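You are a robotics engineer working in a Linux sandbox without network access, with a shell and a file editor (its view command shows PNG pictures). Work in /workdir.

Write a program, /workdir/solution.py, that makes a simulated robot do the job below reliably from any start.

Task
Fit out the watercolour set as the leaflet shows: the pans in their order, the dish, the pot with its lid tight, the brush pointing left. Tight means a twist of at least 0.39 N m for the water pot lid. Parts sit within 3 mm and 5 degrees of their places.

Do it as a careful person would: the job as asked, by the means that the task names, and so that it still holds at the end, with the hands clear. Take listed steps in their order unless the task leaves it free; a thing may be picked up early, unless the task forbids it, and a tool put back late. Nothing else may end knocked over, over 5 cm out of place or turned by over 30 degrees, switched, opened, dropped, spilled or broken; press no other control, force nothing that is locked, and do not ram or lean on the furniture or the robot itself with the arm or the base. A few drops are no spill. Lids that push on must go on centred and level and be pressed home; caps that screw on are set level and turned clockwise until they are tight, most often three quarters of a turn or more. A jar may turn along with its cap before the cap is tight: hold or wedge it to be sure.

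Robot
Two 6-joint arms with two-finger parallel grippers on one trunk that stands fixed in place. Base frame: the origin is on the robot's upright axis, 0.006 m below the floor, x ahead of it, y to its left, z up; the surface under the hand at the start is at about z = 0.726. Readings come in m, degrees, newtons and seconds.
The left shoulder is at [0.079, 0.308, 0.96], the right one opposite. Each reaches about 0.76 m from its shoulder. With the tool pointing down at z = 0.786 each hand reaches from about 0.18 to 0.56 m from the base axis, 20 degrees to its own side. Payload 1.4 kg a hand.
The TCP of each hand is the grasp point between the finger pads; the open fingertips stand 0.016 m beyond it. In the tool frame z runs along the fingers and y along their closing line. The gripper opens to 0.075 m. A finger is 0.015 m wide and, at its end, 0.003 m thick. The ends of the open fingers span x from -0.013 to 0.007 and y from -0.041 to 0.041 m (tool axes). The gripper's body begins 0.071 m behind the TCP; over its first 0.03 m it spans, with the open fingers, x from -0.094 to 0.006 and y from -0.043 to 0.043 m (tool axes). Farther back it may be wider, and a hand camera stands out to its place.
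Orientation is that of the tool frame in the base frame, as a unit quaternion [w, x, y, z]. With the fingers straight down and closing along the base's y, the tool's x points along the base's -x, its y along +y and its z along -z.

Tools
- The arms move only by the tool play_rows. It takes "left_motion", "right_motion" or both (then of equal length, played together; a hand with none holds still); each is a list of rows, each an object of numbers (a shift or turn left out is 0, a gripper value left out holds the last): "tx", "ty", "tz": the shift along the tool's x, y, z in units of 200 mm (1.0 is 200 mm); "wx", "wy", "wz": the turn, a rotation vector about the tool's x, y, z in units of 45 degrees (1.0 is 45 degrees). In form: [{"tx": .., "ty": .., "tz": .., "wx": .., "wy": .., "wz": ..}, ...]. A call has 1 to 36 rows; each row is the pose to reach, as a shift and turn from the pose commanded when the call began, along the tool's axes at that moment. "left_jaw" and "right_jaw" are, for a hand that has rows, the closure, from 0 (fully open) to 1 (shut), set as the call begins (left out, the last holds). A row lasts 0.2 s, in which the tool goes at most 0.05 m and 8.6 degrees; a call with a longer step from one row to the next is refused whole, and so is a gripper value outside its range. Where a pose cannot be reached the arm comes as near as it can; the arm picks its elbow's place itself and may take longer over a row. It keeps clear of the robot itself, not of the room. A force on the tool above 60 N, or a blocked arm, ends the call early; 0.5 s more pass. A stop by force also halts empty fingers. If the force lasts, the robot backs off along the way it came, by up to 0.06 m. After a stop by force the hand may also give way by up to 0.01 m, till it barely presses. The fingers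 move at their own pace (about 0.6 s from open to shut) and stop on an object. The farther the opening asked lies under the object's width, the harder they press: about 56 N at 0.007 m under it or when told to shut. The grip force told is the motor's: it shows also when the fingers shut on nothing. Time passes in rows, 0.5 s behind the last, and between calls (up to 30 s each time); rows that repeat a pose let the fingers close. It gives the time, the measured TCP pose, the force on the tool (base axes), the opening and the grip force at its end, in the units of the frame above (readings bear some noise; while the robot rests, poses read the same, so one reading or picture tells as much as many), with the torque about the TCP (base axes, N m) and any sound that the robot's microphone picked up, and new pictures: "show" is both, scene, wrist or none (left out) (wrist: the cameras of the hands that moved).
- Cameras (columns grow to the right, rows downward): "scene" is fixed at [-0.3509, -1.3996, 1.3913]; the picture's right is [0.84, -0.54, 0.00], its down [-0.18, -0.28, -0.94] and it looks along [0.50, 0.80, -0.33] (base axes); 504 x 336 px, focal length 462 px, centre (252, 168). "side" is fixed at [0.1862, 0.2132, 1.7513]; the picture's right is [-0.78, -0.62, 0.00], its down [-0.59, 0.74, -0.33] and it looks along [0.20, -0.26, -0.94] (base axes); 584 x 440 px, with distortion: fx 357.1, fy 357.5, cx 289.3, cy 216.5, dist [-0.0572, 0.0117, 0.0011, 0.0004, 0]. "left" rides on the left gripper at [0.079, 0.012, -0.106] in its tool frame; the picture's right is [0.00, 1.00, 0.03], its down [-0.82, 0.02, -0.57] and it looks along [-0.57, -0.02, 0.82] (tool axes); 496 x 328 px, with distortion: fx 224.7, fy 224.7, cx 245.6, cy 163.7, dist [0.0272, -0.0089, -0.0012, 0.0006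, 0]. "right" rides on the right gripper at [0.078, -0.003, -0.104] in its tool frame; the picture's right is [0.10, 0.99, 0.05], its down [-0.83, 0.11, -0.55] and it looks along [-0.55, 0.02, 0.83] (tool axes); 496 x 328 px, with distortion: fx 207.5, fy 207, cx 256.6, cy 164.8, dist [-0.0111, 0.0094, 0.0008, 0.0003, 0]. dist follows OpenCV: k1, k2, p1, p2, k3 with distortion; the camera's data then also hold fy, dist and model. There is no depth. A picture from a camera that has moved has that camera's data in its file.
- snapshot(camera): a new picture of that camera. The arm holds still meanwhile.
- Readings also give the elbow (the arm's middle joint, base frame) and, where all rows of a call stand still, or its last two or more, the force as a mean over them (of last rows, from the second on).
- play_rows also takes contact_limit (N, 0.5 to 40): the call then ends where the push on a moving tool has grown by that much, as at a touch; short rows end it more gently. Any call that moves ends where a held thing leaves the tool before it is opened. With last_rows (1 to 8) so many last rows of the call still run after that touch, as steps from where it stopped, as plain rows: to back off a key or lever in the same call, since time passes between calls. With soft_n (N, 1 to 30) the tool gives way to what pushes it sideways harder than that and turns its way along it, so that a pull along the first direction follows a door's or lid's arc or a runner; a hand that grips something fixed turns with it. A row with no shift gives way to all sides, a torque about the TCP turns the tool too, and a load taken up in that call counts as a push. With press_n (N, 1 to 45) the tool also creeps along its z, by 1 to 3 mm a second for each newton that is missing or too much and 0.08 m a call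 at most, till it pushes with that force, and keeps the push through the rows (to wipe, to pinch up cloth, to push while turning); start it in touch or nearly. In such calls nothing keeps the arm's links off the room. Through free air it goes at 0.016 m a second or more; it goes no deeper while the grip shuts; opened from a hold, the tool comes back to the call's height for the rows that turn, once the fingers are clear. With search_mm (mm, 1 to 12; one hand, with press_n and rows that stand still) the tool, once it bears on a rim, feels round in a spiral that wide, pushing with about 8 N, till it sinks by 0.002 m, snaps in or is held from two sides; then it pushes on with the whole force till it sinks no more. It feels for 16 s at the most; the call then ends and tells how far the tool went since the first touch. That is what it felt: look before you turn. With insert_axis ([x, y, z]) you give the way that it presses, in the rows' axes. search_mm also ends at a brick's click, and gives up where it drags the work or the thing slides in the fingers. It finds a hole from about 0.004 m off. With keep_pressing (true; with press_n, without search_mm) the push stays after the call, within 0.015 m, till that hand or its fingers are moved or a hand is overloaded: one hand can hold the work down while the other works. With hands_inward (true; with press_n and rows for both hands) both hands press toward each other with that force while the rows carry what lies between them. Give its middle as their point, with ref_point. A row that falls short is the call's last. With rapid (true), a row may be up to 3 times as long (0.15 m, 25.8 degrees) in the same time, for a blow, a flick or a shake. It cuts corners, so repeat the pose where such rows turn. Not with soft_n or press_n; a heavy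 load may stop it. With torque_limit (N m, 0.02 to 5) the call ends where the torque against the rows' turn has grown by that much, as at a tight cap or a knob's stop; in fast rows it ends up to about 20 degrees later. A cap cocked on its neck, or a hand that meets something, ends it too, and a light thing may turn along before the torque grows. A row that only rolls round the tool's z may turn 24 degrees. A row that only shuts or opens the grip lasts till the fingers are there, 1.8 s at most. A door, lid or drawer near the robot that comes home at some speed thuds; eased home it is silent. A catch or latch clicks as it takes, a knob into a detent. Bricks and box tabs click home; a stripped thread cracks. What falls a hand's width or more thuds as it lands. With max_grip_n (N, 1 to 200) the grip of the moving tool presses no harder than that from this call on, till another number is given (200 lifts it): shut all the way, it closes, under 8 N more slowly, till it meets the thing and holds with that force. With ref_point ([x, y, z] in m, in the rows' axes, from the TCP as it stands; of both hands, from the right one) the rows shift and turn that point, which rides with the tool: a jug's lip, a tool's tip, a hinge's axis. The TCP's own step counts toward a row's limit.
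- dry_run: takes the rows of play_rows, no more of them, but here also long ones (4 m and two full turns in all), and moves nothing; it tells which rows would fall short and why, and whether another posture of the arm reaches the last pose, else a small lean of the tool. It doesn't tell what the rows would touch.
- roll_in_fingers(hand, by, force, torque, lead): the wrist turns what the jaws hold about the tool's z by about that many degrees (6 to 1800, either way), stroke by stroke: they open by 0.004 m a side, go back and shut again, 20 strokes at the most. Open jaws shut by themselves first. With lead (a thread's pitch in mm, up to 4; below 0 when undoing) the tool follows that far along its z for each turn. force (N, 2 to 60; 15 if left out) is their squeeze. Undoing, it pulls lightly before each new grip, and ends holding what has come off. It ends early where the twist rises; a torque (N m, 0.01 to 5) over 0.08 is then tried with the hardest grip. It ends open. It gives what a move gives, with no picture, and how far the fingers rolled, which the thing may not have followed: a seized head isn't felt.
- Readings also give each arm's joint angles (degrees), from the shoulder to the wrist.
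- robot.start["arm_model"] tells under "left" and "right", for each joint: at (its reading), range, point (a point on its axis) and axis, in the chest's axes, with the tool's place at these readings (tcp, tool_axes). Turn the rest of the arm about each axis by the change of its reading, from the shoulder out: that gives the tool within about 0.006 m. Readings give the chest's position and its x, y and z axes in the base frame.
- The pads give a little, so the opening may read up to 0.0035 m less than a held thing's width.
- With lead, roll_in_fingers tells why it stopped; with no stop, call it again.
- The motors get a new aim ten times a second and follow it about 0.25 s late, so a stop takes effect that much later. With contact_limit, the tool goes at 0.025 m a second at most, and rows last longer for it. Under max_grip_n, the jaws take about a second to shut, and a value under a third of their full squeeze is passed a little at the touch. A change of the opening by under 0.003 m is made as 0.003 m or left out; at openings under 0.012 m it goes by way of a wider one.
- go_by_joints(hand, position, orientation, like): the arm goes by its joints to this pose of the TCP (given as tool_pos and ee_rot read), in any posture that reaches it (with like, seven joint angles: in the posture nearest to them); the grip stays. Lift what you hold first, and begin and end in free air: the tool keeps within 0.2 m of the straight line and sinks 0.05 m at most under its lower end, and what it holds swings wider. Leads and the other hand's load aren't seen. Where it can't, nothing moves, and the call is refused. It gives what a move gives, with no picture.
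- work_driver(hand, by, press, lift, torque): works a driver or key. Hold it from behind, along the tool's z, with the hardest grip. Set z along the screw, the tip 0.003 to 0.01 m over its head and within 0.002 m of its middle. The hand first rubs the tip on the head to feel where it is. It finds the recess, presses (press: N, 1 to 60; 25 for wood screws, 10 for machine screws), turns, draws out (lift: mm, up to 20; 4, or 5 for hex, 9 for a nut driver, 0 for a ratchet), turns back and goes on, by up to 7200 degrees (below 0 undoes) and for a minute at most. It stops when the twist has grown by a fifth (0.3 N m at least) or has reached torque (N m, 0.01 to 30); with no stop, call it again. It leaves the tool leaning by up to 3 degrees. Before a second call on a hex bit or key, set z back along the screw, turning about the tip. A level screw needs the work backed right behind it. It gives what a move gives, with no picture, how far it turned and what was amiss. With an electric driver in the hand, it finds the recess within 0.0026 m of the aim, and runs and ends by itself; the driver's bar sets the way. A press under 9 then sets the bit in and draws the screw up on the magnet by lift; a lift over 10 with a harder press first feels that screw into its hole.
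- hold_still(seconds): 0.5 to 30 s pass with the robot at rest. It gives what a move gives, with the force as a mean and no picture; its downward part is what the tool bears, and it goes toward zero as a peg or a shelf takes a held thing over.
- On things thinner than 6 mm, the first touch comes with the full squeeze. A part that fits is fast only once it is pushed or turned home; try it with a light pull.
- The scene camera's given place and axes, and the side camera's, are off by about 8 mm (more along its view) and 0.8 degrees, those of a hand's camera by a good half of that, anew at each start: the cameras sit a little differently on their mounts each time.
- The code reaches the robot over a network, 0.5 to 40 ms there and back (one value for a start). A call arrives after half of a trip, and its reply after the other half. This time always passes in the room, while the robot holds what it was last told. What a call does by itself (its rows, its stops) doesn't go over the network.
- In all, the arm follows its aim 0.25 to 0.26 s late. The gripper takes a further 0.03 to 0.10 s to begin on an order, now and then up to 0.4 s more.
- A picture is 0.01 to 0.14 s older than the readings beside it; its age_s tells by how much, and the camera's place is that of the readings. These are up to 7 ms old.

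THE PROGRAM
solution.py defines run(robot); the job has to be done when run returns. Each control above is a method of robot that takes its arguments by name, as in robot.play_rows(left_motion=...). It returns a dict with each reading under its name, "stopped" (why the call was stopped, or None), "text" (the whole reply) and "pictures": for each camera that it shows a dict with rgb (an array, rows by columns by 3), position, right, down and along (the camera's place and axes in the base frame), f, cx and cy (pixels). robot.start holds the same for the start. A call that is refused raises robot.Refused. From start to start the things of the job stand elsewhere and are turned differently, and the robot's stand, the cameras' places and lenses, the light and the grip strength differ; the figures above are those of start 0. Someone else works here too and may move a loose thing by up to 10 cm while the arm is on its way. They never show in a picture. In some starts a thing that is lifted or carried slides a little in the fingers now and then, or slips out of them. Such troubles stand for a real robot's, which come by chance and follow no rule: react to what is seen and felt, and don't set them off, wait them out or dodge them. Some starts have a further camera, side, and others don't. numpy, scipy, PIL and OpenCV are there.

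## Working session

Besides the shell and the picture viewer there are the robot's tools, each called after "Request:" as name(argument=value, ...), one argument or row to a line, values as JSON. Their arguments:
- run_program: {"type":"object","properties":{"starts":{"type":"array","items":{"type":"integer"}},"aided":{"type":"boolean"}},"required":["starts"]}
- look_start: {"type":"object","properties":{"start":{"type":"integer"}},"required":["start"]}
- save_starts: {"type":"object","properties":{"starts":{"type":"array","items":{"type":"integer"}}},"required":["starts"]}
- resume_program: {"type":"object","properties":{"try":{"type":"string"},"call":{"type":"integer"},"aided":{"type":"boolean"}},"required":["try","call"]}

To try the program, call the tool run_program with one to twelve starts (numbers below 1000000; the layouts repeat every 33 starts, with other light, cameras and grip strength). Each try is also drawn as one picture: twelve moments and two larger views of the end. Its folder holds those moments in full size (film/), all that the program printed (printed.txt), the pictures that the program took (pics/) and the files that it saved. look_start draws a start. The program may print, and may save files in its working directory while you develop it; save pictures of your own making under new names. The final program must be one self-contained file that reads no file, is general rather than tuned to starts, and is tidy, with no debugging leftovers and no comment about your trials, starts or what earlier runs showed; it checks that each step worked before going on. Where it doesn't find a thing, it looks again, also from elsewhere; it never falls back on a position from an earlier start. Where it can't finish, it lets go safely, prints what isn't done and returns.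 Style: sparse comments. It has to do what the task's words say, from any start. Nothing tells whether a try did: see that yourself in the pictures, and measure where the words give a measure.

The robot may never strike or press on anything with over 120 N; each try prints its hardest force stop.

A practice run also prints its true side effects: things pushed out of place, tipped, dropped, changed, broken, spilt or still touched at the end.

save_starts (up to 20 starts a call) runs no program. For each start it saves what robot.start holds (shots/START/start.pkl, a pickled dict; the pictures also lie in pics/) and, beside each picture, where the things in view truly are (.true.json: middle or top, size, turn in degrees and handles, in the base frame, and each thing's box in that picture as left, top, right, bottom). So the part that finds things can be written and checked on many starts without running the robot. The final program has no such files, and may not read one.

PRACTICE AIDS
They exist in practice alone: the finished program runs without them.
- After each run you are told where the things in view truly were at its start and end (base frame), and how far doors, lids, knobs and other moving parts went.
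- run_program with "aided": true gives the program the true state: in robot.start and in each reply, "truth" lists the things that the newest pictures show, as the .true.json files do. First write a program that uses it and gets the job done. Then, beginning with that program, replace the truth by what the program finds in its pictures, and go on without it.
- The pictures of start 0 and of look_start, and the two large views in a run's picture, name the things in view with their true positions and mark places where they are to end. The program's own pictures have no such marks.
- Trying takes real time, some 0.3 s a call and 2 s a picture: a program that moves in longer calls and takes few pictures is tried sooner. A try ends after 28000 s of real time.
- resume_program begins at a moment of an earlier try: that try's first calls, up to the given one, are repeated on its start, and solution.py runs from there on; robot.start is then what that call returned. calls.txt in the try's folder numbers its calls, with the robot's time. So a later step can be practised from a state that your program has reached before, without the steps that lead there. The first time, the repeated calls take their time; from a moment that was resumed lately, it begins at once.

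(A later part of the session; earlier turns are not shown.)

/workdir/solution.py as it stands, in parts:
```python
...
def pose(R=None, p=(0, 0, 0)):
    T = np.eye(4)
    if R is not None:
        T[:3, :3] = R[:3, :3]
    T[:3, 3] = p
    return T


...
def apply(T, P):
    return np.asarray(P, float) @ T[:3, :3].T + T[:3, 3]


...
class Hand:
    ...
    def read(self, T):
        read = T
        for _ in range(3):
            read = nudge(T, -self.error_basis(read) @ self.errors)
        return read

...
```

```bash
cd /workdir/runs; cat $(ls -d 0* | tail -1)/notes.txt | grep -v "holder 0" | tr -d "'," | cut -c1-260
```

```text
#-1 left 10.4
#0 left 20.1
#1 left 24.3
#2 left 9.65
#3 left 22.3
#4 left 11.4
#5 mount True
#5 right 10.4
#6 right 20.1
#7 right 24.3
#8 right 9.66
#9 right 22.3
#10 right 11.4
#11 mount True
#11 None
#11 None
#11 None
#11 0.876
#11 0.96
#11 0.925
#11 0.882
#11 None
#11 None
#11 0.938
#11 None
#11 0.976
#11 [ 398.53 -146.01 758.63] 178 0.969 103
#12 0.893 [ 4.4 0.02 -0.45 -0.01 -0.13 0.14]
#13 0.906 [-0.52 -2.94 0.78 -0.2 -0.13 -0.44]
#14 0.968 [-0.08 0.23 -1.18 0.11 0.04 0.11]
#15 0.982 [ 0.86 0.49 -0.27 -0.01 0.2 0.05]
#16 0.988 [ 0.46 -0.67 1.53 -0.36 -0.04 0.11]
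#17 1 [-0.32 -0.65 0.9 -0.02 0.29 0.07]
#17 [ 400.23 -146.58 758.28] 179 0.815 103
#18 0.997 [ 1.18 0.44 0.61 0.54 -0.1 -0.19]
#19 1 [ 3.03 2.09 -0.38 0.34 -0.21 -0.22]
#20 0.99 [ 1.64 2.38 -0.26 0.33 -0.18 0.32]
#21 0.98 [-0.04 0.04 -0.2 -0.07 0.14 0.11]
#22 0.988 [ 1.32 -0.3 -0.91 0.12 -0.27 0.06]
#23 0.995 [ 0.57 -1.93 -0.54 0.08 -0.06 -0.13]
#23 [ 403.32 -145.73 752.8 ] 179 0.621 103
#24 water pot 0.896 [ 3.74 -0.27 0.87 0.34 -0.24 -0. ]
#25 water pot 0.869 [ 0.1 -0.33 -0.38 0.41 -0.25 0. ]
#26 water pot 0.748 [ 0.28 0.22 -0.44 0.44 -0.04 0. ]
#27 water pot 0.822 [ 0.1 -0.52 -0.14 0.46 -0.04 0. ]
#28 gripped F [1.6 -1.6 2.0] [0.06 -0.01 0.0] gap 42.6 lag [ 1.71 -0.92 -0.96 0.14 -0.46 0.48] call 72 [(holder [0.404 -0.146 0.753] 178.0 0) (er pot [0.35 -0.379 0.76] -59.0 0) (ot lid [0.457 -0.344 0.742] 60.0 0)]
#29 hold 0.81 [ 0.44 0.32 -0.45 -0.11 -0.19 0. ]
#32 Traceback (most recent call last): File "solution.py" line 811 in run try: _run(_Spy(robot)) ~~~~^^^^^^^^^^^^^ File "solution.py" line 760 in run h.glide(goal(4)); holder(h.look()); settle(h goal(3)); holder(h.look()); settle(h goal(3)) ~~~~~~^^^^^^^^^^^^ 
#32 real time 84.2 cpu 6.86
```

```bash
cd /workdir/dev; cat > ed.py <<'E'
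def sub(path,*pairs):
    path=path if '/' in path else __import__('glob').glob('/workdir/dev/src/*%s*'%path)[0]
    s=open(path).read()
    for a,b in zip(pairs[::2],pairs[1::2]):
        assert s.count(a)==1,(s.count(a),a)
        s=s.replace(a,b)
    open(path,'w').write(s)
E
python3 - <<'E'
from ed import sub
sub('hand','self.command = self.command @ steps[-1]','self.command = pose(squared(self.command @ steps[-1]), apply(self.command, steps[-1][:3, 3]))')
sub('geom','''def shift(*p):''','''def squared(R):
    u, _, vt = np.linalg.svd(np.asarray(R, float)[:3, :3])
    return u @ vt


def shift(*p):''','''        u, _, vt = np.linalg.svd(np.column_stack([pic["right"], pic["down"], pic["along"]]))
        self.T = pose(u @ vt, pic["position"])''','''        self.T = pose(squared(np.column_stack([pic["right"], pic["down"], pic["along"]])), pic["position"])''')
sub('kin','''        u, _, vt = np.linalg.svd(np.array(model["tool_axes"], float).T)
        self.tool = chest @ pose(u @ vt, model["tcp"])''','''        self.tool = chest @ pose(squared(model["tool_axes"]).T, model["tcp"])''')
E
cat src/*.py exp1.py dbg.py > ../solution.py
```

```text
(no output)
```

Request:
run_program(
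  starts=[8],
  aided=true,
)

```text
start 8: the program ran to its end; ended at 169 s after 183 calls; force stops 0; side effects: none; picture: runs/007_start8/film.png
truly, at the start (base frame, m): walnut paint holder middle [0.404, -0.146, 0.753], turned 178.0 degrees; yellow paint pan middle [0.421, 0.217, 0.743], turned 13.0 degrees; orange paint pan middle [0.385, 0.166, 0.743], turned -84.0 degrees; red paint pan middle [0.491, 0.237, 0.743], turned -61.0 degrees; purple paint pan middle [0.487, 0.151, 0.743], turned 79.0 degrees; blue paint pan middle [0.566, 0.104, 0.743], turned 68.0 degrees; green paint pan middle [0.375, 0.065, 0.743], turned 57.0 degrees; brown paint pan middle [0.469, 0.103, 0.743], turned 59.0 degrees; black paint pan middle [0.57, 0.17, 0.743], turned 73.0 degrees; mixing dish middle [0.385, -0.308, 0.744], turned -127.0 degrees; water pot middle [0.35, -0.38, 0.76], turned -59.0 degrees; red paint brush middle [0.583, -0.322, 0.751], turned -91.0 degrees; water pot lid middle [0.457, -0.344, 0.742], turned 60.0 degrees; watercolour work board middle [0.483, -0.086, 0.738], turned -91.0 degrees; watercolour leaflet middle [0.737, -0.161, 0.854], turned -93.0 degrees
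truly, at the end (base frame, m): walnut paint holder middle [0.408, -0.147, 0.753], turned 178.0 degrees; yellow paint pan middle [0.421, 0.217, 0.743], turned 13.0 degrees; orange paint pan middle [0.385, 0.166, 0.743], turned -84.0 degrees; red paint pan middle [0.491, 0.237, 0.743], turned -61.0 degrees; purple paint pan middle [0.487, 0.151, 0.743], turned 79.0 degrees; blue paint pan middle [0.566, 0.104, 0.743], turned 68.0 degrees; green paint pan middle [0.375, 0.065, 0.743], turned 57.0 degrees; brown paint pan middle [0.469, 0.103, 0.743], turned 59.0 degrees; black paint pan middle [0.57, 0.17, 0.743], turned 73.0 degrees; mixing dish middle [0.385, -0.308, 0.744], turned -127.0 degrees; water pot middle [0.317, -0.402, 0.751], turned -53.0 degrees; red paint brush middle [0.583, -0.322, 0.751], turned -91.0 degrees; water pot lid middle [0.354, -0.126, 0.76], turned -69.0 degrees; watercolour work board middle [0.483, -0.086, 0.738], turned -91.0 degrees; watercolour leaflet middle [0.737, -0.161, 0.854], turned -93.0 degrees
```

```bash
cd /workdir/runs; cat $(ls -d 0* | tail -1)/notes.txt | grep -v "holder 0" | tr -d "'," | cut -c1-260 | sed -n '47,$p' | sed 's/0\.\([0-9][0-9][0-9]\)/\1/g'
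```

```text
#28 CALL 71 play_rows stopped in row 6 (right hand): the held thing left the tool; the commanded pose is now the measured one stopped in row 6 (right hand): the held thing left the tool; the commanded pose is now the measured one
#29 hold 103 [ 0.53 2.18 -0.07 0. -0.01 0. ]
#33 at [ 0.43 0.17 -0.29 0.04 0.35 -0.4 ]
#33 down F [-3.1 -1.3 1.6] [0.03 0.08 -0.05] gap 0 lag [ 4.3 -0.72 -0.64 -0.06 -0.72 0.67] call 81 [(holder [404 -146 753] 178.0 0) (er pot [317 -402 751] -53.0 0) (ot lid [457 -344 742] 60.0 0)]
#34 at [ 1.29 0.58 -3.65 0.04 0.35 -0.4 ]
#34 down F [-2.2 -1.3 1.8] [-0.01 0.11 -0.05] gap 0 lag [ 3.4 -1.11 -0.26 -0.06 -0.71 0.67] call 83 [(holder [404 -146 753] 178.0 0) (er pot [317 -402 751] -53.0 0) (ot lid [457 -344 742] 60.0 0)]
#35 at [ 1.95 1.12 -6.32 0.2 0.19 -0.39]
#35 down F [-0.8 -0.3 1.8] [0.01 0.06 -0.04] gap 0 lag [ 2.8 -2.1 -0.69 -0.22 -0.55 0.59] call 85 [(holder [404 -146 753] 178.0 0) (er pot [317 -402 751] -53.0 0) (ot lid [457 -344 742] 60.0 0)]
#36 at [ 2.5 1.21 -8.73 0.2 0.19 -0.35]
#36 down F [-1.2 0.0 2.3] [0.04 0.08 -0.04] gap 0 lag [ 2. -1.49 -1.21 -0.22 -0.55 0.67] call 87 [(holder [404 -146 753] 178.0 0) (er pot [317 -402 751] -53.0 0) (ot lid [457 -344 742] 60.0 0)]
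#37 at [ 2.39 1.14 -11.18 0.2 0.19 -0.43]
#37 down F [1.0 0.4 2.8] [0.02 0.07 -0.05] gap 0 lag [ 2.2 -1.89 -1.44 -0.22 -0.55 0.67] call 89 [(holder [404 -146 753] 178.0 0) (er pot [317 -402 751] -53.0 0) (ot lid [457 -344 742] 60.0 0)]
#38 at [ 2.32 0.88 -13.49 0.2 0.19 -0.37]
#38 down F [-0.6 -0.6 2.6] [-0.04 0.1 -0.06] gap 0 lag [ 2.2 -1.28 -2.36 -0.23 -0.55 0.67] call 91 [(holder [404 -146 753] 178.0 0) (er pot [317 -402 751] -53.0 0) (ot lid [457 -344 742] 60.0 0)]
#39 at [ 2.3 1. -18.48 0.2 0.35 -0.4 ]
#39 down F [-0.7 0.7 1.9] [-0.01 0.06 -0.04] gap 0 lag [ 2.2 -1.67 -0.59 -0.23 -0.71 0.67] call 93 [(holder [404 -146 753] 178.0 0) (er pot [317 -402 751] -53.0 0) (ot lid [457 -344 742] 60.0 0)]
#40 at [ 2.77 1.3 -20.83 0.2 0.19 -0.4 ]
#40 down F [-0.6 0.1 2.7] [0.01 0.07 -0.09] gap 0 lag [ 1.8 -1.86 -1.11 -0.23 -0.54 0.67] call 95 [(holder [404 -146 753] 178.0 0) (er pot [317 -402 751] -53.0 0) (ot lid [457 -344 742] 60.0 0)]
#41 free F [-0.6 -0.1 -3.2] [0.05 -0.03 0.01] gap 60.3 lag [-1.27 -0.6 2.17 -0.3 0.31 0.01] call 98 [(holder [404 -146 753] 178.0 0) (er pot [317 -402 751] -53.0 0) (ot lid [457 -344 742] 60.0 0)]
#42 water pot lid 1 [ 3.68 0.83 -0.57 -0.01 0.01 -0. ]
#43 water pot lid 1 [ 0.06 -0.12 -0.26 -0.04 -0.01 0. ]
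#44 water pot lid 1 [-0.12 -0.33 -0.49 -0.07 0.07 -0. ]
#45 water pot lid 1 [-0.1 -0.32 0.14 -0.09 0.04 0. ]
#46 gripped F [2.7 0.2 3.2] [0.04 0.11 0.05] gap 43.7 lag [ 1.11 0.25 -1.51 0.02 -0.05 -0.26] call 123 [(holder [404 -146 753] 178.0 0) (er pot [317 -402 751] -53.0 0) (ot lid [458 -343 742] 60.0 0)]
#47 hold 1 [-1.15 0.06 0.62 0.07 0.11 -0. ]
#51 at [-0.49 -0.84 2.58 -0.28 0.02 -0.14]
#51 down F [-0.1 -0.9 2.3] [-0.03 0.01 -0.01] gap 43.7 lag [-0.01 0.67 -1.96 0.3 0.42 0.09] call 142 [(holder [404 -146 753] 178.0 0) (er pot [317 -402 751] -53.0 0) (ot lid [349 -128 797] 97.0 1)]
#52 at [-0.92 -1.13 -0.58 -0.44 0.18 -0.1 ]
#52 down F [-1.2 -0.9 2.3] [-0.08 0.03 0.0] gap 43.7 lag [ 0.49 0.68 -1.79 0.45 0.26 0. ] call 144 [(holder [404 -146 753] 178.0 0) (er pot [317 -402 751] -53.0 0) (ot lid [348 -129 794] 97.0 1)]
#53 at [-0.95 -1.15 -3.65 -0.44 0.18 -0.09]
#53 down F [0.0 0.2 2.5] [-0.11 0.02 0.04] gap 43.7 lag [ 0.59 0.79 -1.91 0.45 0.26 0. ] call 146 [(holder [404 -146 753] 178.0 0) (er pot [317 -402 751] -53.0 0) (ot lid [349 -129 791] 97.0 1)]
#54 at [-1.45 -1.74 -6.97 -0.52 0.26 -0.21]
#54 down F [-1.0 0.7 2.3] [-0.04 0.02 0.03] gap 43.7 lag [ 0.79 2. -1.44 0.54 0.18 0.24] call 148 [(holder [404 -146 753] 178.0 0) (er pot [317 -402 751] -53.0 0) (ot lid [348 -129 787] 97.0 1)]
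#55 at [ -0.69 -1.09 -10.08 -0.36 0.26 -0.16]
#55 down F [0.6 -0.1 2.2] [-0.07 0.01 0.05] gap 43.7 lag [ 0.3 0.81 -1.36 0.37 0.18 0.08] call 150 [(holder [404 -146 753] 178.0 0) (er pot [317 -402 751] -53.0 0) (ot lid [349 -129 784] 97.0 1)]
#56 at [ -0.76 -1.82 -11.51 -0.08 0.11 -11.21]
#56 turn F [-4.1 -3.3 1.4] [-0.03 -0.04 0.06] gap 43.7 lag [ 0.34 1.46 0.07 0.1 0.36 -1.86] call 152 [(holder [404 -146 753] 178.0 0) (er pot [317 -402 751] -53.0 0) (ot lid [349 -129 783] 86.0 1)]
#57 at [ 1.47 -0.35 -11.11 0.47 -0.12 -24.52]
#57 turn F [-4.9 -2.8 1.0] [-0.05 -0.05 0.02] gap 43.7 lag [-1.83 -0.04 -0.41 -0.29 0.67 -1.55] call 154 [(holder [404 -146 753] 178.0 0) (er pot [317 -402 751] -53.0 0) (ot lid [351 -127 783] 73.0 1)]
#58 at [ 1.72 0.11 -11.31 0.55 -0.17 -37.35]
#58 turn F [-5.3 -3.1 1.3] [0.0 -0.07 0.08] gap 43.7 lag [-2.25 0.03 -0.3 -0.23 0.73 -1.71] call 156 [(holder [404 -146 753] 178.0 0) (er pot [317 -402 751] -53.0 0) (ot lid [351 -127 783] 60.0 1)]
#59 at [ 1.44 -0.45 -11.29 0.63 -0.2 -50.52]
#59 turn F [-4.5 -2.4 0.9] [-0.01 -0.01 0.06] gap 43.7 lag [-2.08 1.22 -0.42 -0.16 0.76 -1.55] call 158 [(holder [404 -146 753] 178.0 0) (er pot [317 -402 751] -53.0 0) (ot lid [351 -127 783] 47.0 1)]
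#60 at [ 0.53 0.64 -11.46 0.46 -0.13 -63.43]
#60 turn F [-3.9 -1.3 1.6] [-0.05 -0.01 0.05] gap 43.7 lag [-0.98 0.77 -0.38 0.05 0.57 -1.64] call 160 [(holder [404 -146 753] 178.0 0) (er pot [317 -402 751] -53.0 0) (ot lid [0.35 -126 782] 34.0 1)]
#61 at [ -0.49 0.52 -12.49 0.19 0.06 -76.56]
#61 turn F [2.1 0.5 0.6] [-0.04 -0.03 0.04] gap 43.7 lag [ 0.15 1.28 0.49 0.22 0.2 -1.51] call 162 [(holder [404 -146 753] 178.0 0) (er pot [317 -402 751] -53.0 0) (ot lid [349 -126 781] 21.0 0)]
#62 at [ -2.3 -0.6 -14.55 -0.35 0.18 -89.64]
#62 turn F [4.0 1.5 -2.0] [-0.06 0.03 0.04] gap 43.7 lag [ 2.23 2.5 2.4 0.51 -0.33 -1.43] call 164 [(holder [404 -146 753] 178.0 0) (er pot [317 -402 751] -53.0 0) (ot lid [347 -128 779] 8.0 0)]
#63 at [ -2.92 -1.45 -13.99 -0.03 0.16 -102.4 ]
#63 turn F [4.9 1.6 -2.4] [-0.01 0.03 0.02] gap 43.7 lag [ 3.38 2.99 1.73 0.28 -0.18 -1.67] call 166 [(holder [404 -146 753] 178.0 0) (er pot [317 -402 751] -53.0 0) (ot lid [346 -129 779] -5.0 0)]
#64 at [ -3.03 -1.85 -14.19 -0.44 0.17 -115.3 ]
#64 turn F [3.7 2.0 -2.8] [-0.04 0.05 0.1] gap 43.7 lag [ 4.14 2.75 1.78 0.41 -0.56 -1.76] call 168 [(holder [404 -146 753] 178.0 0) (er pot [317 -402 751] -53.0 0) (ot lid [346 -129 779] -18.0 0)]
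#65 at [ -2.31 -2.28 -14.07 -0.48 0.01 -128.33]
#65 turn F [4.4 1.7 -1.4] [-0.05 0.02 0.04] gap 43.7 lag [ 4.05 2.39 1.54 0.44 -0.62 -1.74] call 170 [(holder [404 -146 753] 178.0 0) (er pot [317 -402 751] -53.0 0) (ot lid [347 -129 0.78] -31.0 0)]
#66 at [ -1.07 -2.45 -13.24 -0.22 0. -142.06]
#66 turn F [4.7 2.4 -2.1] [-0.01 0.04 0.06] gap 43.7 lag [ 3.39 1.77 0.61 0.28 -0.5 -1.01] call 172 [(holder [404 -146 753] 178.0 0) (er pot [317 -402 751] -53.0 0) (ot lid [348 -0.13 0.78] -45.0 0)]
#67 at [ -1.85 -2.71 -13.81 -0.05 -0.09 -154.44]
#67 turn F [4.4 1.8 -2.0] [-0.02 0.05 0.03] gap 43.7 lag [ 4.67 1.33 1.08 0.2 -0.4 -1.63] call 174 [(holder [404 -146 753] 178.0 0) (er pot [317 -402 751] -53.0 0) (ot lid [347 -0.13 0.78] -57.0 0)]
#67 CALL 175 roll_in_fingers the grip shut on nothing fingers rolled: 0.0 | strokes: 0 | stopped: the grip shut on nothing
#68 roll F [-2.1 -1.4 -1.4] [0.1 0.06 0.08] gap 0 lag [0. 0. 0. 0. 0. 0.] call 176 [(holder [408 -147 753] 178.0 0) (er pot [317 -402 751] -53.0 0) (ot lid [354 -126 0.76] -69.0 10)]
#68 CALL 177 roll_in_fingers the jaws are shut and hold nothing fingers rolled: 0.0 | strokes: 0 | stopped: the jaws are shut and hold nothing
#69 roll F [-2.2 0.1 -1.1] [0.0 0.08 0.02] gap 0 lag [0. 0. 0. 0. 0. 0.] call 178 [(holder [408 -147 753] 178.0 0) (er pot [317 -402 751] -53.0 0) (ot lid [354 -126 0.76] -69.0 10)]
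#70 free F [-0.3 0.1 -2.4] [0.03 -0.06 0.04] gap 59.8 lag [-3.86 -2.28 1.47 -0.23 0.7 -0.06] call 181 [(holder [408 -147 753] 178.0 0) (er pot [317 -402 751] -53.0 0) (ot lid [354 -126 0.76] -69.0 10)]
#70 CALL 182 play_rows None right hand out of reach approached as far as the arm can: row 16 (row 16: the arm would meet the robots body; short by 005 m and 7.0 degrees)
#71 real time 166 cpu 8.78
```

```bash
cd /workdir/dev; ls -la . src; wc -l src/*.py *.py; cat src/10_geom.py src/20_kin.py
```

```text
.:
total 1322500
drwxr-xr-x 3 agent agent      4096 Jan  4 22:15 .
drwxr-xr-x 7 agent agent      4096 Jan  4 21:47 ..
-rw-r--r-- 1 agent agent   1061637 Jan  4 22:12 a.png
-rw-r--r-- 1 agent agent    652299 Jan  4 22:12 b.png
-rw-r--r-- 1 agent agent      1602 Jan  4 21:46 base0.py
-rw-r--r-- 1 agent agent   2984267 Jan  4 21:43 c.png
-rw-r--r-- 1 agent agent 518172488 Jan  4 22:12 cal.pkl
-rw-r--r-- 1 agent agent       713 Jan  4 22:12 cal.py
-rw-r--r-- 1 agent agent      1907 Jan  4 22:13 dbg.py
-rw-r--r-- 1 agent agent       278 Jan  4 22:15 ed.py
-rw-r--r-- 1 agent agent      2173 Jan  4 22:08 errmodel.py
-rw-r--r-- 1 agent agent      5225 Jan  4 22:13 exp1.py
-rw-r--r-- 1 agent agent      2634 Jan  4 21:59 fingerfit.py
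-rw-r--r-- 1 agent agent 445481644 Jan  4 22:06 hf.pkl
-rw-r--r-- 1 agent agent 385788628 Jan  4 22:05 hf2.pkl
-rw-r--r-- 1 agent agent      1434 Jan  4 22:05 hf2.py
-rw-r--r-- 1 agent agent       763 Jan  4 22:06 holderfit.py
-rw-r--r-- 1 agent agent      3491 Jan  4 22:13 m.py
-rw-r--r-- 1 agent agent       667 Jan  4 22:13 show.py
drwxr-xr-x 2 agent agent      4096 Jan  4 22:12 src
-rw-r--r-- 1 agent agent       793 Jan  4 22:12 t.py
-rw-r--r-- 1 agent agent       966 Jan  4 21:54 t_kin.py
-rw-r--r-- 1 agent agent      1455 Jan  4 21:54 x1.py

src:
total 48
drwxr-xr-x 2 agent agent 4096 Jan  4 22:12 .
drwxr-xr-x 3 agent agent 4096 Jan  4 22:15 ..
-rw-r--r-- 1 agent agent 4363 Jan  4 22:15 10_geom.py
-rw-r--r-- 1 agent agent 2985 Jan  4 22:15 20_kin.py
-rw-r--r-- 1 agent agent 6961 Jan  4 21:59 30_edges.py
-rw-r--r-- 1 agent agent 5599 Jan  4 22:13 40_shapes.py
-rw-r--r-- 1 agent agent 2428 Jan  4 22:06 50_detect.py
-rw-r--r-- 1 agent agent 8069 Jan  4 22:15 60_hand.py
  146 src/10_geom.py
   61 src/20_kin.py
  138 src/30_edges.py
  124 src/40_shapes.py
   53 src/50_detect.py
  174 src/60_hand.py
   27 base0.py
   17 cal.py
   44 dbg.py
    7 ed.py
   37 errmodel.py
   78 exp1.py
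   54 fingerfit.py
   26 hf2.py
   17 holderfit.py
   63 m.py
   12 show.py
   17 t.py
   18 t_kin.py
   27 x1.py
 1140 total
import itertools

import cv2
import numpy as np
from scipy import ndimage
from scipy.optimize import least_squares, linear_sum_assignment

MM = 1e-3
DEG = np.pi / 180
EX, EY, EZ = np.eye(3)


# ---------------------------------------------------------------- geometry

def unit(v):
    v = np.asarray(v, float)
    return v / np.maximum(np.linalg.norm(v, axis=-1, keepdims=True), 1e-12)


def norm(v):
    return np.linalg.norm(v, axis=-1)


def wrap(a, period=2 * np.pi):
    return (a + period / 2) % period - period / 2


def rot(v):
    return cv2.Rodrigues(np.asarray(v, float))[0]


def rotvec(R):
    return cv2.Rodrigues(np.ascontiguousarray(R[:3, :3]))[0].ravel()


def pose(R=None, p=(0, 0, 0)):
    T = np.eye(4)
    if R is not None:
        T[:3, :3] = R[:3, :3]
    T[:3, 3] = p
    return T


def squared(R):
    u, _, vt = np.linalg.svd(np.asarray(R, float)[:3, :3])
    return u @ vt


def shift(*p):
    return pose(None, np.ravel(p))


def turn(v):
    return pose(rot(v))


def inv(T):
    return pose(T[:3, :3].T, -T[:3, :3].T @ T[:3, 3])


def apply(T, P):
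    return np.asarray(P, float) @ T[:3, :3].T + T[:3, 3]


def nudge(T, d):
    """Shift by d[:3] and turn by d[3:] about the frame's own origin, in the parent's axes."""
    return pose(rot(d[3:6]) @ T[:3, :3], T[:3, 3] + d[:3])


def gap_between(A, B):
    """The nudge that takes A to B."""
    return np.r_[B[:3, 3] - A[:3, 3], rotvec(B[:3, :3] @ A[:3, :3].T)]


def heading(T):
    return np.arctan2(T[1, 0], T[0, 0])


def swing(a, b):
    """The shortest turn that takes direction a to direction b."""
    c = np.cross(a, b)
    return rot(unit(c) * np.arctan2(norm(c), np.dot(a, b)))


def slope(T):
    return np.arccos(np.clip(T[2, 2], -1, 1))


def from_quaternion(q):
    q = unit(q)
    return rot(unit(q[1:]) * 2 * np.arctan2(norm(q[1:]), q[0]))


class View:
    """One picture with its lens and its pose T in the base frame."""

    def __init__(self, pic):
        self.rgb = np.ascontiguousarray(pic["rgb"][..., :3], np.uint8)
        self.h, self.w = self.rgb.shape[:2]
        self.f = np.array([pic["f"], pic.get("fy", pic["f"])], float)
        self.c = np.array([pic["cx"], pic["cy"]], float) - 0.5
        self.dist = np.array(pic.get("dist", np.zeros(5)), float)
        self.T = pose(squared(np.column_stack([pic["right"], pic["down"], pic["along"]])), pic["position"])
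        self.free = np.ones((self.h, self.w), np.uint8)
        self.soft = cv2.GaussianBlur(self.rgb.astype(np.float32), (0, 0), 0.6)

    def lens(self, C):
        z = np.maximum(C[..., 2], 1e-3)
        x, y = np.clip(C[..., 0] / z, -2.2, 2.2), np.clip(C[..., 1] / z, -2.2, 2.2)
        k1, k2, p1, p2, k3 = self.dist
        r = np.minimum(x * x + y * y, 2.6)
        g = 1 + r * (k1 + r * (k2 + r * k3))
        return np.stack([x * g + 2 * p1 * x * y + p2 * (r + 2 * x * x),
                         y * g + 2 * p2 * x * y + p1 * (r + 2 * y * y)], -1) * self.f + self.c

    def project(self, P):
        return self.lens(apply(inv(self.T), P))

    def rays(self, uv):
        uv = np.asarray(uv, float)
        C = np.concatenate([(uv - self.c) / self.f, np.ones(uv.shape[:-1] + (1,))], -1)
        for _ in range(12):
            C[..., :2] += 0.8 * (uv - self.lens(C)) / self.f
        return C @ self.T[:3, :3].T

    def on_plane(self, uv, z):
        d = self.rays(uv)
        return self.T[:3, 3] + d * ((z - self.T[2, 3]) / np.minimum(d[..., 2:], -1e-3))

    def sees(self, uv, margin=2):
        u, v = np.rint(uv[..., 0]).astype(int), np.rint(uv[..., 1]).astype(int)
        inside = (u >= margin) & (u < self.w - margin) & (v >= margin) & (v < self.h - margin)
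        return inside & (self.free[np.clip(v, 0, self.h - 1), np.clip(u, 0, self.w - 1)] > 0)

    def sample(self, uv, image=None):
        grid = np.asarray(uv, np.float32)
        image = self.soft if image is None else image
        out = cv2.remap(image, grid if grid.ndim == 3 else grid[None], None, cv2.INTER_LINEAR,
                        borderMode=cv2.BORDER_REPLICATE)
        return out if grid.ndim == 3 else out[0]

    def plan(self, T, xs, ys):
        """The picture laid onto the xy plane of frame T (rows along y), and where it is valid."""
        X, Y = np.meshgrid(xs, ys)
        uv = self.project(apply(T, np.stack([X, Y, 0 * X], -1)))
        return self.sample(uv), self.sees(uv)
# ---------------------------------------------------------------- kinematics

DOWN = np.diag([-1.0, 1.0, -1.0])


class Chain:
    """Base yaw, three parallel pitch joints, wrist yaw and wrist roll."""

    def __init__(self, model, chest):
        self.used = [i for i, a in enumerate(model["axis"]) if norm(a) > 0.5]
        pick = lambda key: np.array(model[key], float)[self.used]
        self.at, self.limits = pick("at") * DEG, pick("range") * DEG
        self.points, self.axes = apply(chest, pick("point")), unit(pick("axis") @ chest[:3, :3].T)
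        self.tool = chest @ pose(squared(model["tool_axes"]).T, model["tcp"])
        square = self.at.copy()
        square[4] = self.limits[4].mean()
        self.tool, self.points, self.axes = self.walk(square)
        self.at = square
        a, p = self.axes, self.points
        self.wrist = p[4] + a[4] * np.dot(p[5] - p[4], a[4])
        self.wrist_in_tool = apply(inv(self.tool), self.wrist)
        self.outward = np.cross(a[1], EZ)
        self.base = p[0]

    def walk(self, q):
        T, points, axes = np.eye(4), [], []
        for p, a, d in zip(self.points, self.axes, q - self.at):
            points.append(apply(T, p))
            axes.append(T[:3, :3] @ a)
            R = rot(a * d)
            T = T @ pose(R, p - R @ p)
        return T @ self.tool, np.array(points), np.array(axes)

    def jacobian(self, q):
        T, points, axes = self.walk(q)
        return np.hstack([np.cross(axes, T[:3, 3] - points), axes]).T

    def solve(self, T):
        """Joint angles for the pose, and the room (radians) to the nearest limit; below 0 it is out of reach."""
        a, p = self.axes, self.points
        wrist = apply(T, self.wrist_in_tool) - p[0]
        yaw = wrap(np.arctan2(wrist[1], wrist[0]) - np.arctan2(self.outward[1], self.outward[0]))
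        back = rot(-yaw * EZ)
        frame = np.column_stack([self.outward, a[1], EZ])
        flat = lambda v: complex(v @ frame[:, 0], -v @ EZ)
        R = back @ T[:3, :3] @ self.tool[:3, :3].T
        v = R @ a[5]
        d5 = np.arcsin(np.clip(v @ a[1], -1, 1)) * np.sign(np.cross(a[4], a[5]) @ a[1])
        pitch = np.angle(flat(v) / flat(a[5]))
        rest = rot(-a[4] * d5) @ rot(-a[1] * pitch) @ R @ a[4]
        d6 = np.arctan2(np.cross(a[4], rest) @ a[5], a[4] @ rest)
        goal = flat(back @ wrist + p[0] - p[1]) - flat(self.wrist - p[3]) * np.exp(1j * pitch)
        upper, fore = flat(p[2] - p[1]), flat(p[3] - p[2])
        stretch = (abs(goal) ** 2 - abs(upper) ** 2 - abs(fore) ** 2) / (2 * abs(upper) * abs(fore))
        bend = np.arccos(np.clip(stretch, -1, 1))
        d3 = bend - np.angle(fore / upper)
        d2 = np.angle(goal / (upper + fore * np.exp(1j * d3)))
        q = self.at + np.array([yaw * np.sign(a[0][2]), d2, d3, pitch - d2 - d3, d5, d6])
        q[[0, 3, 5]] = wrap(q[[0, 3, 5]])
        room = min(np.min(q - self.limits[:, 0]), np.min(self.limits[:, 1] - q))
        return q, min(room, 1.5 * (0.99 - stretch))
```

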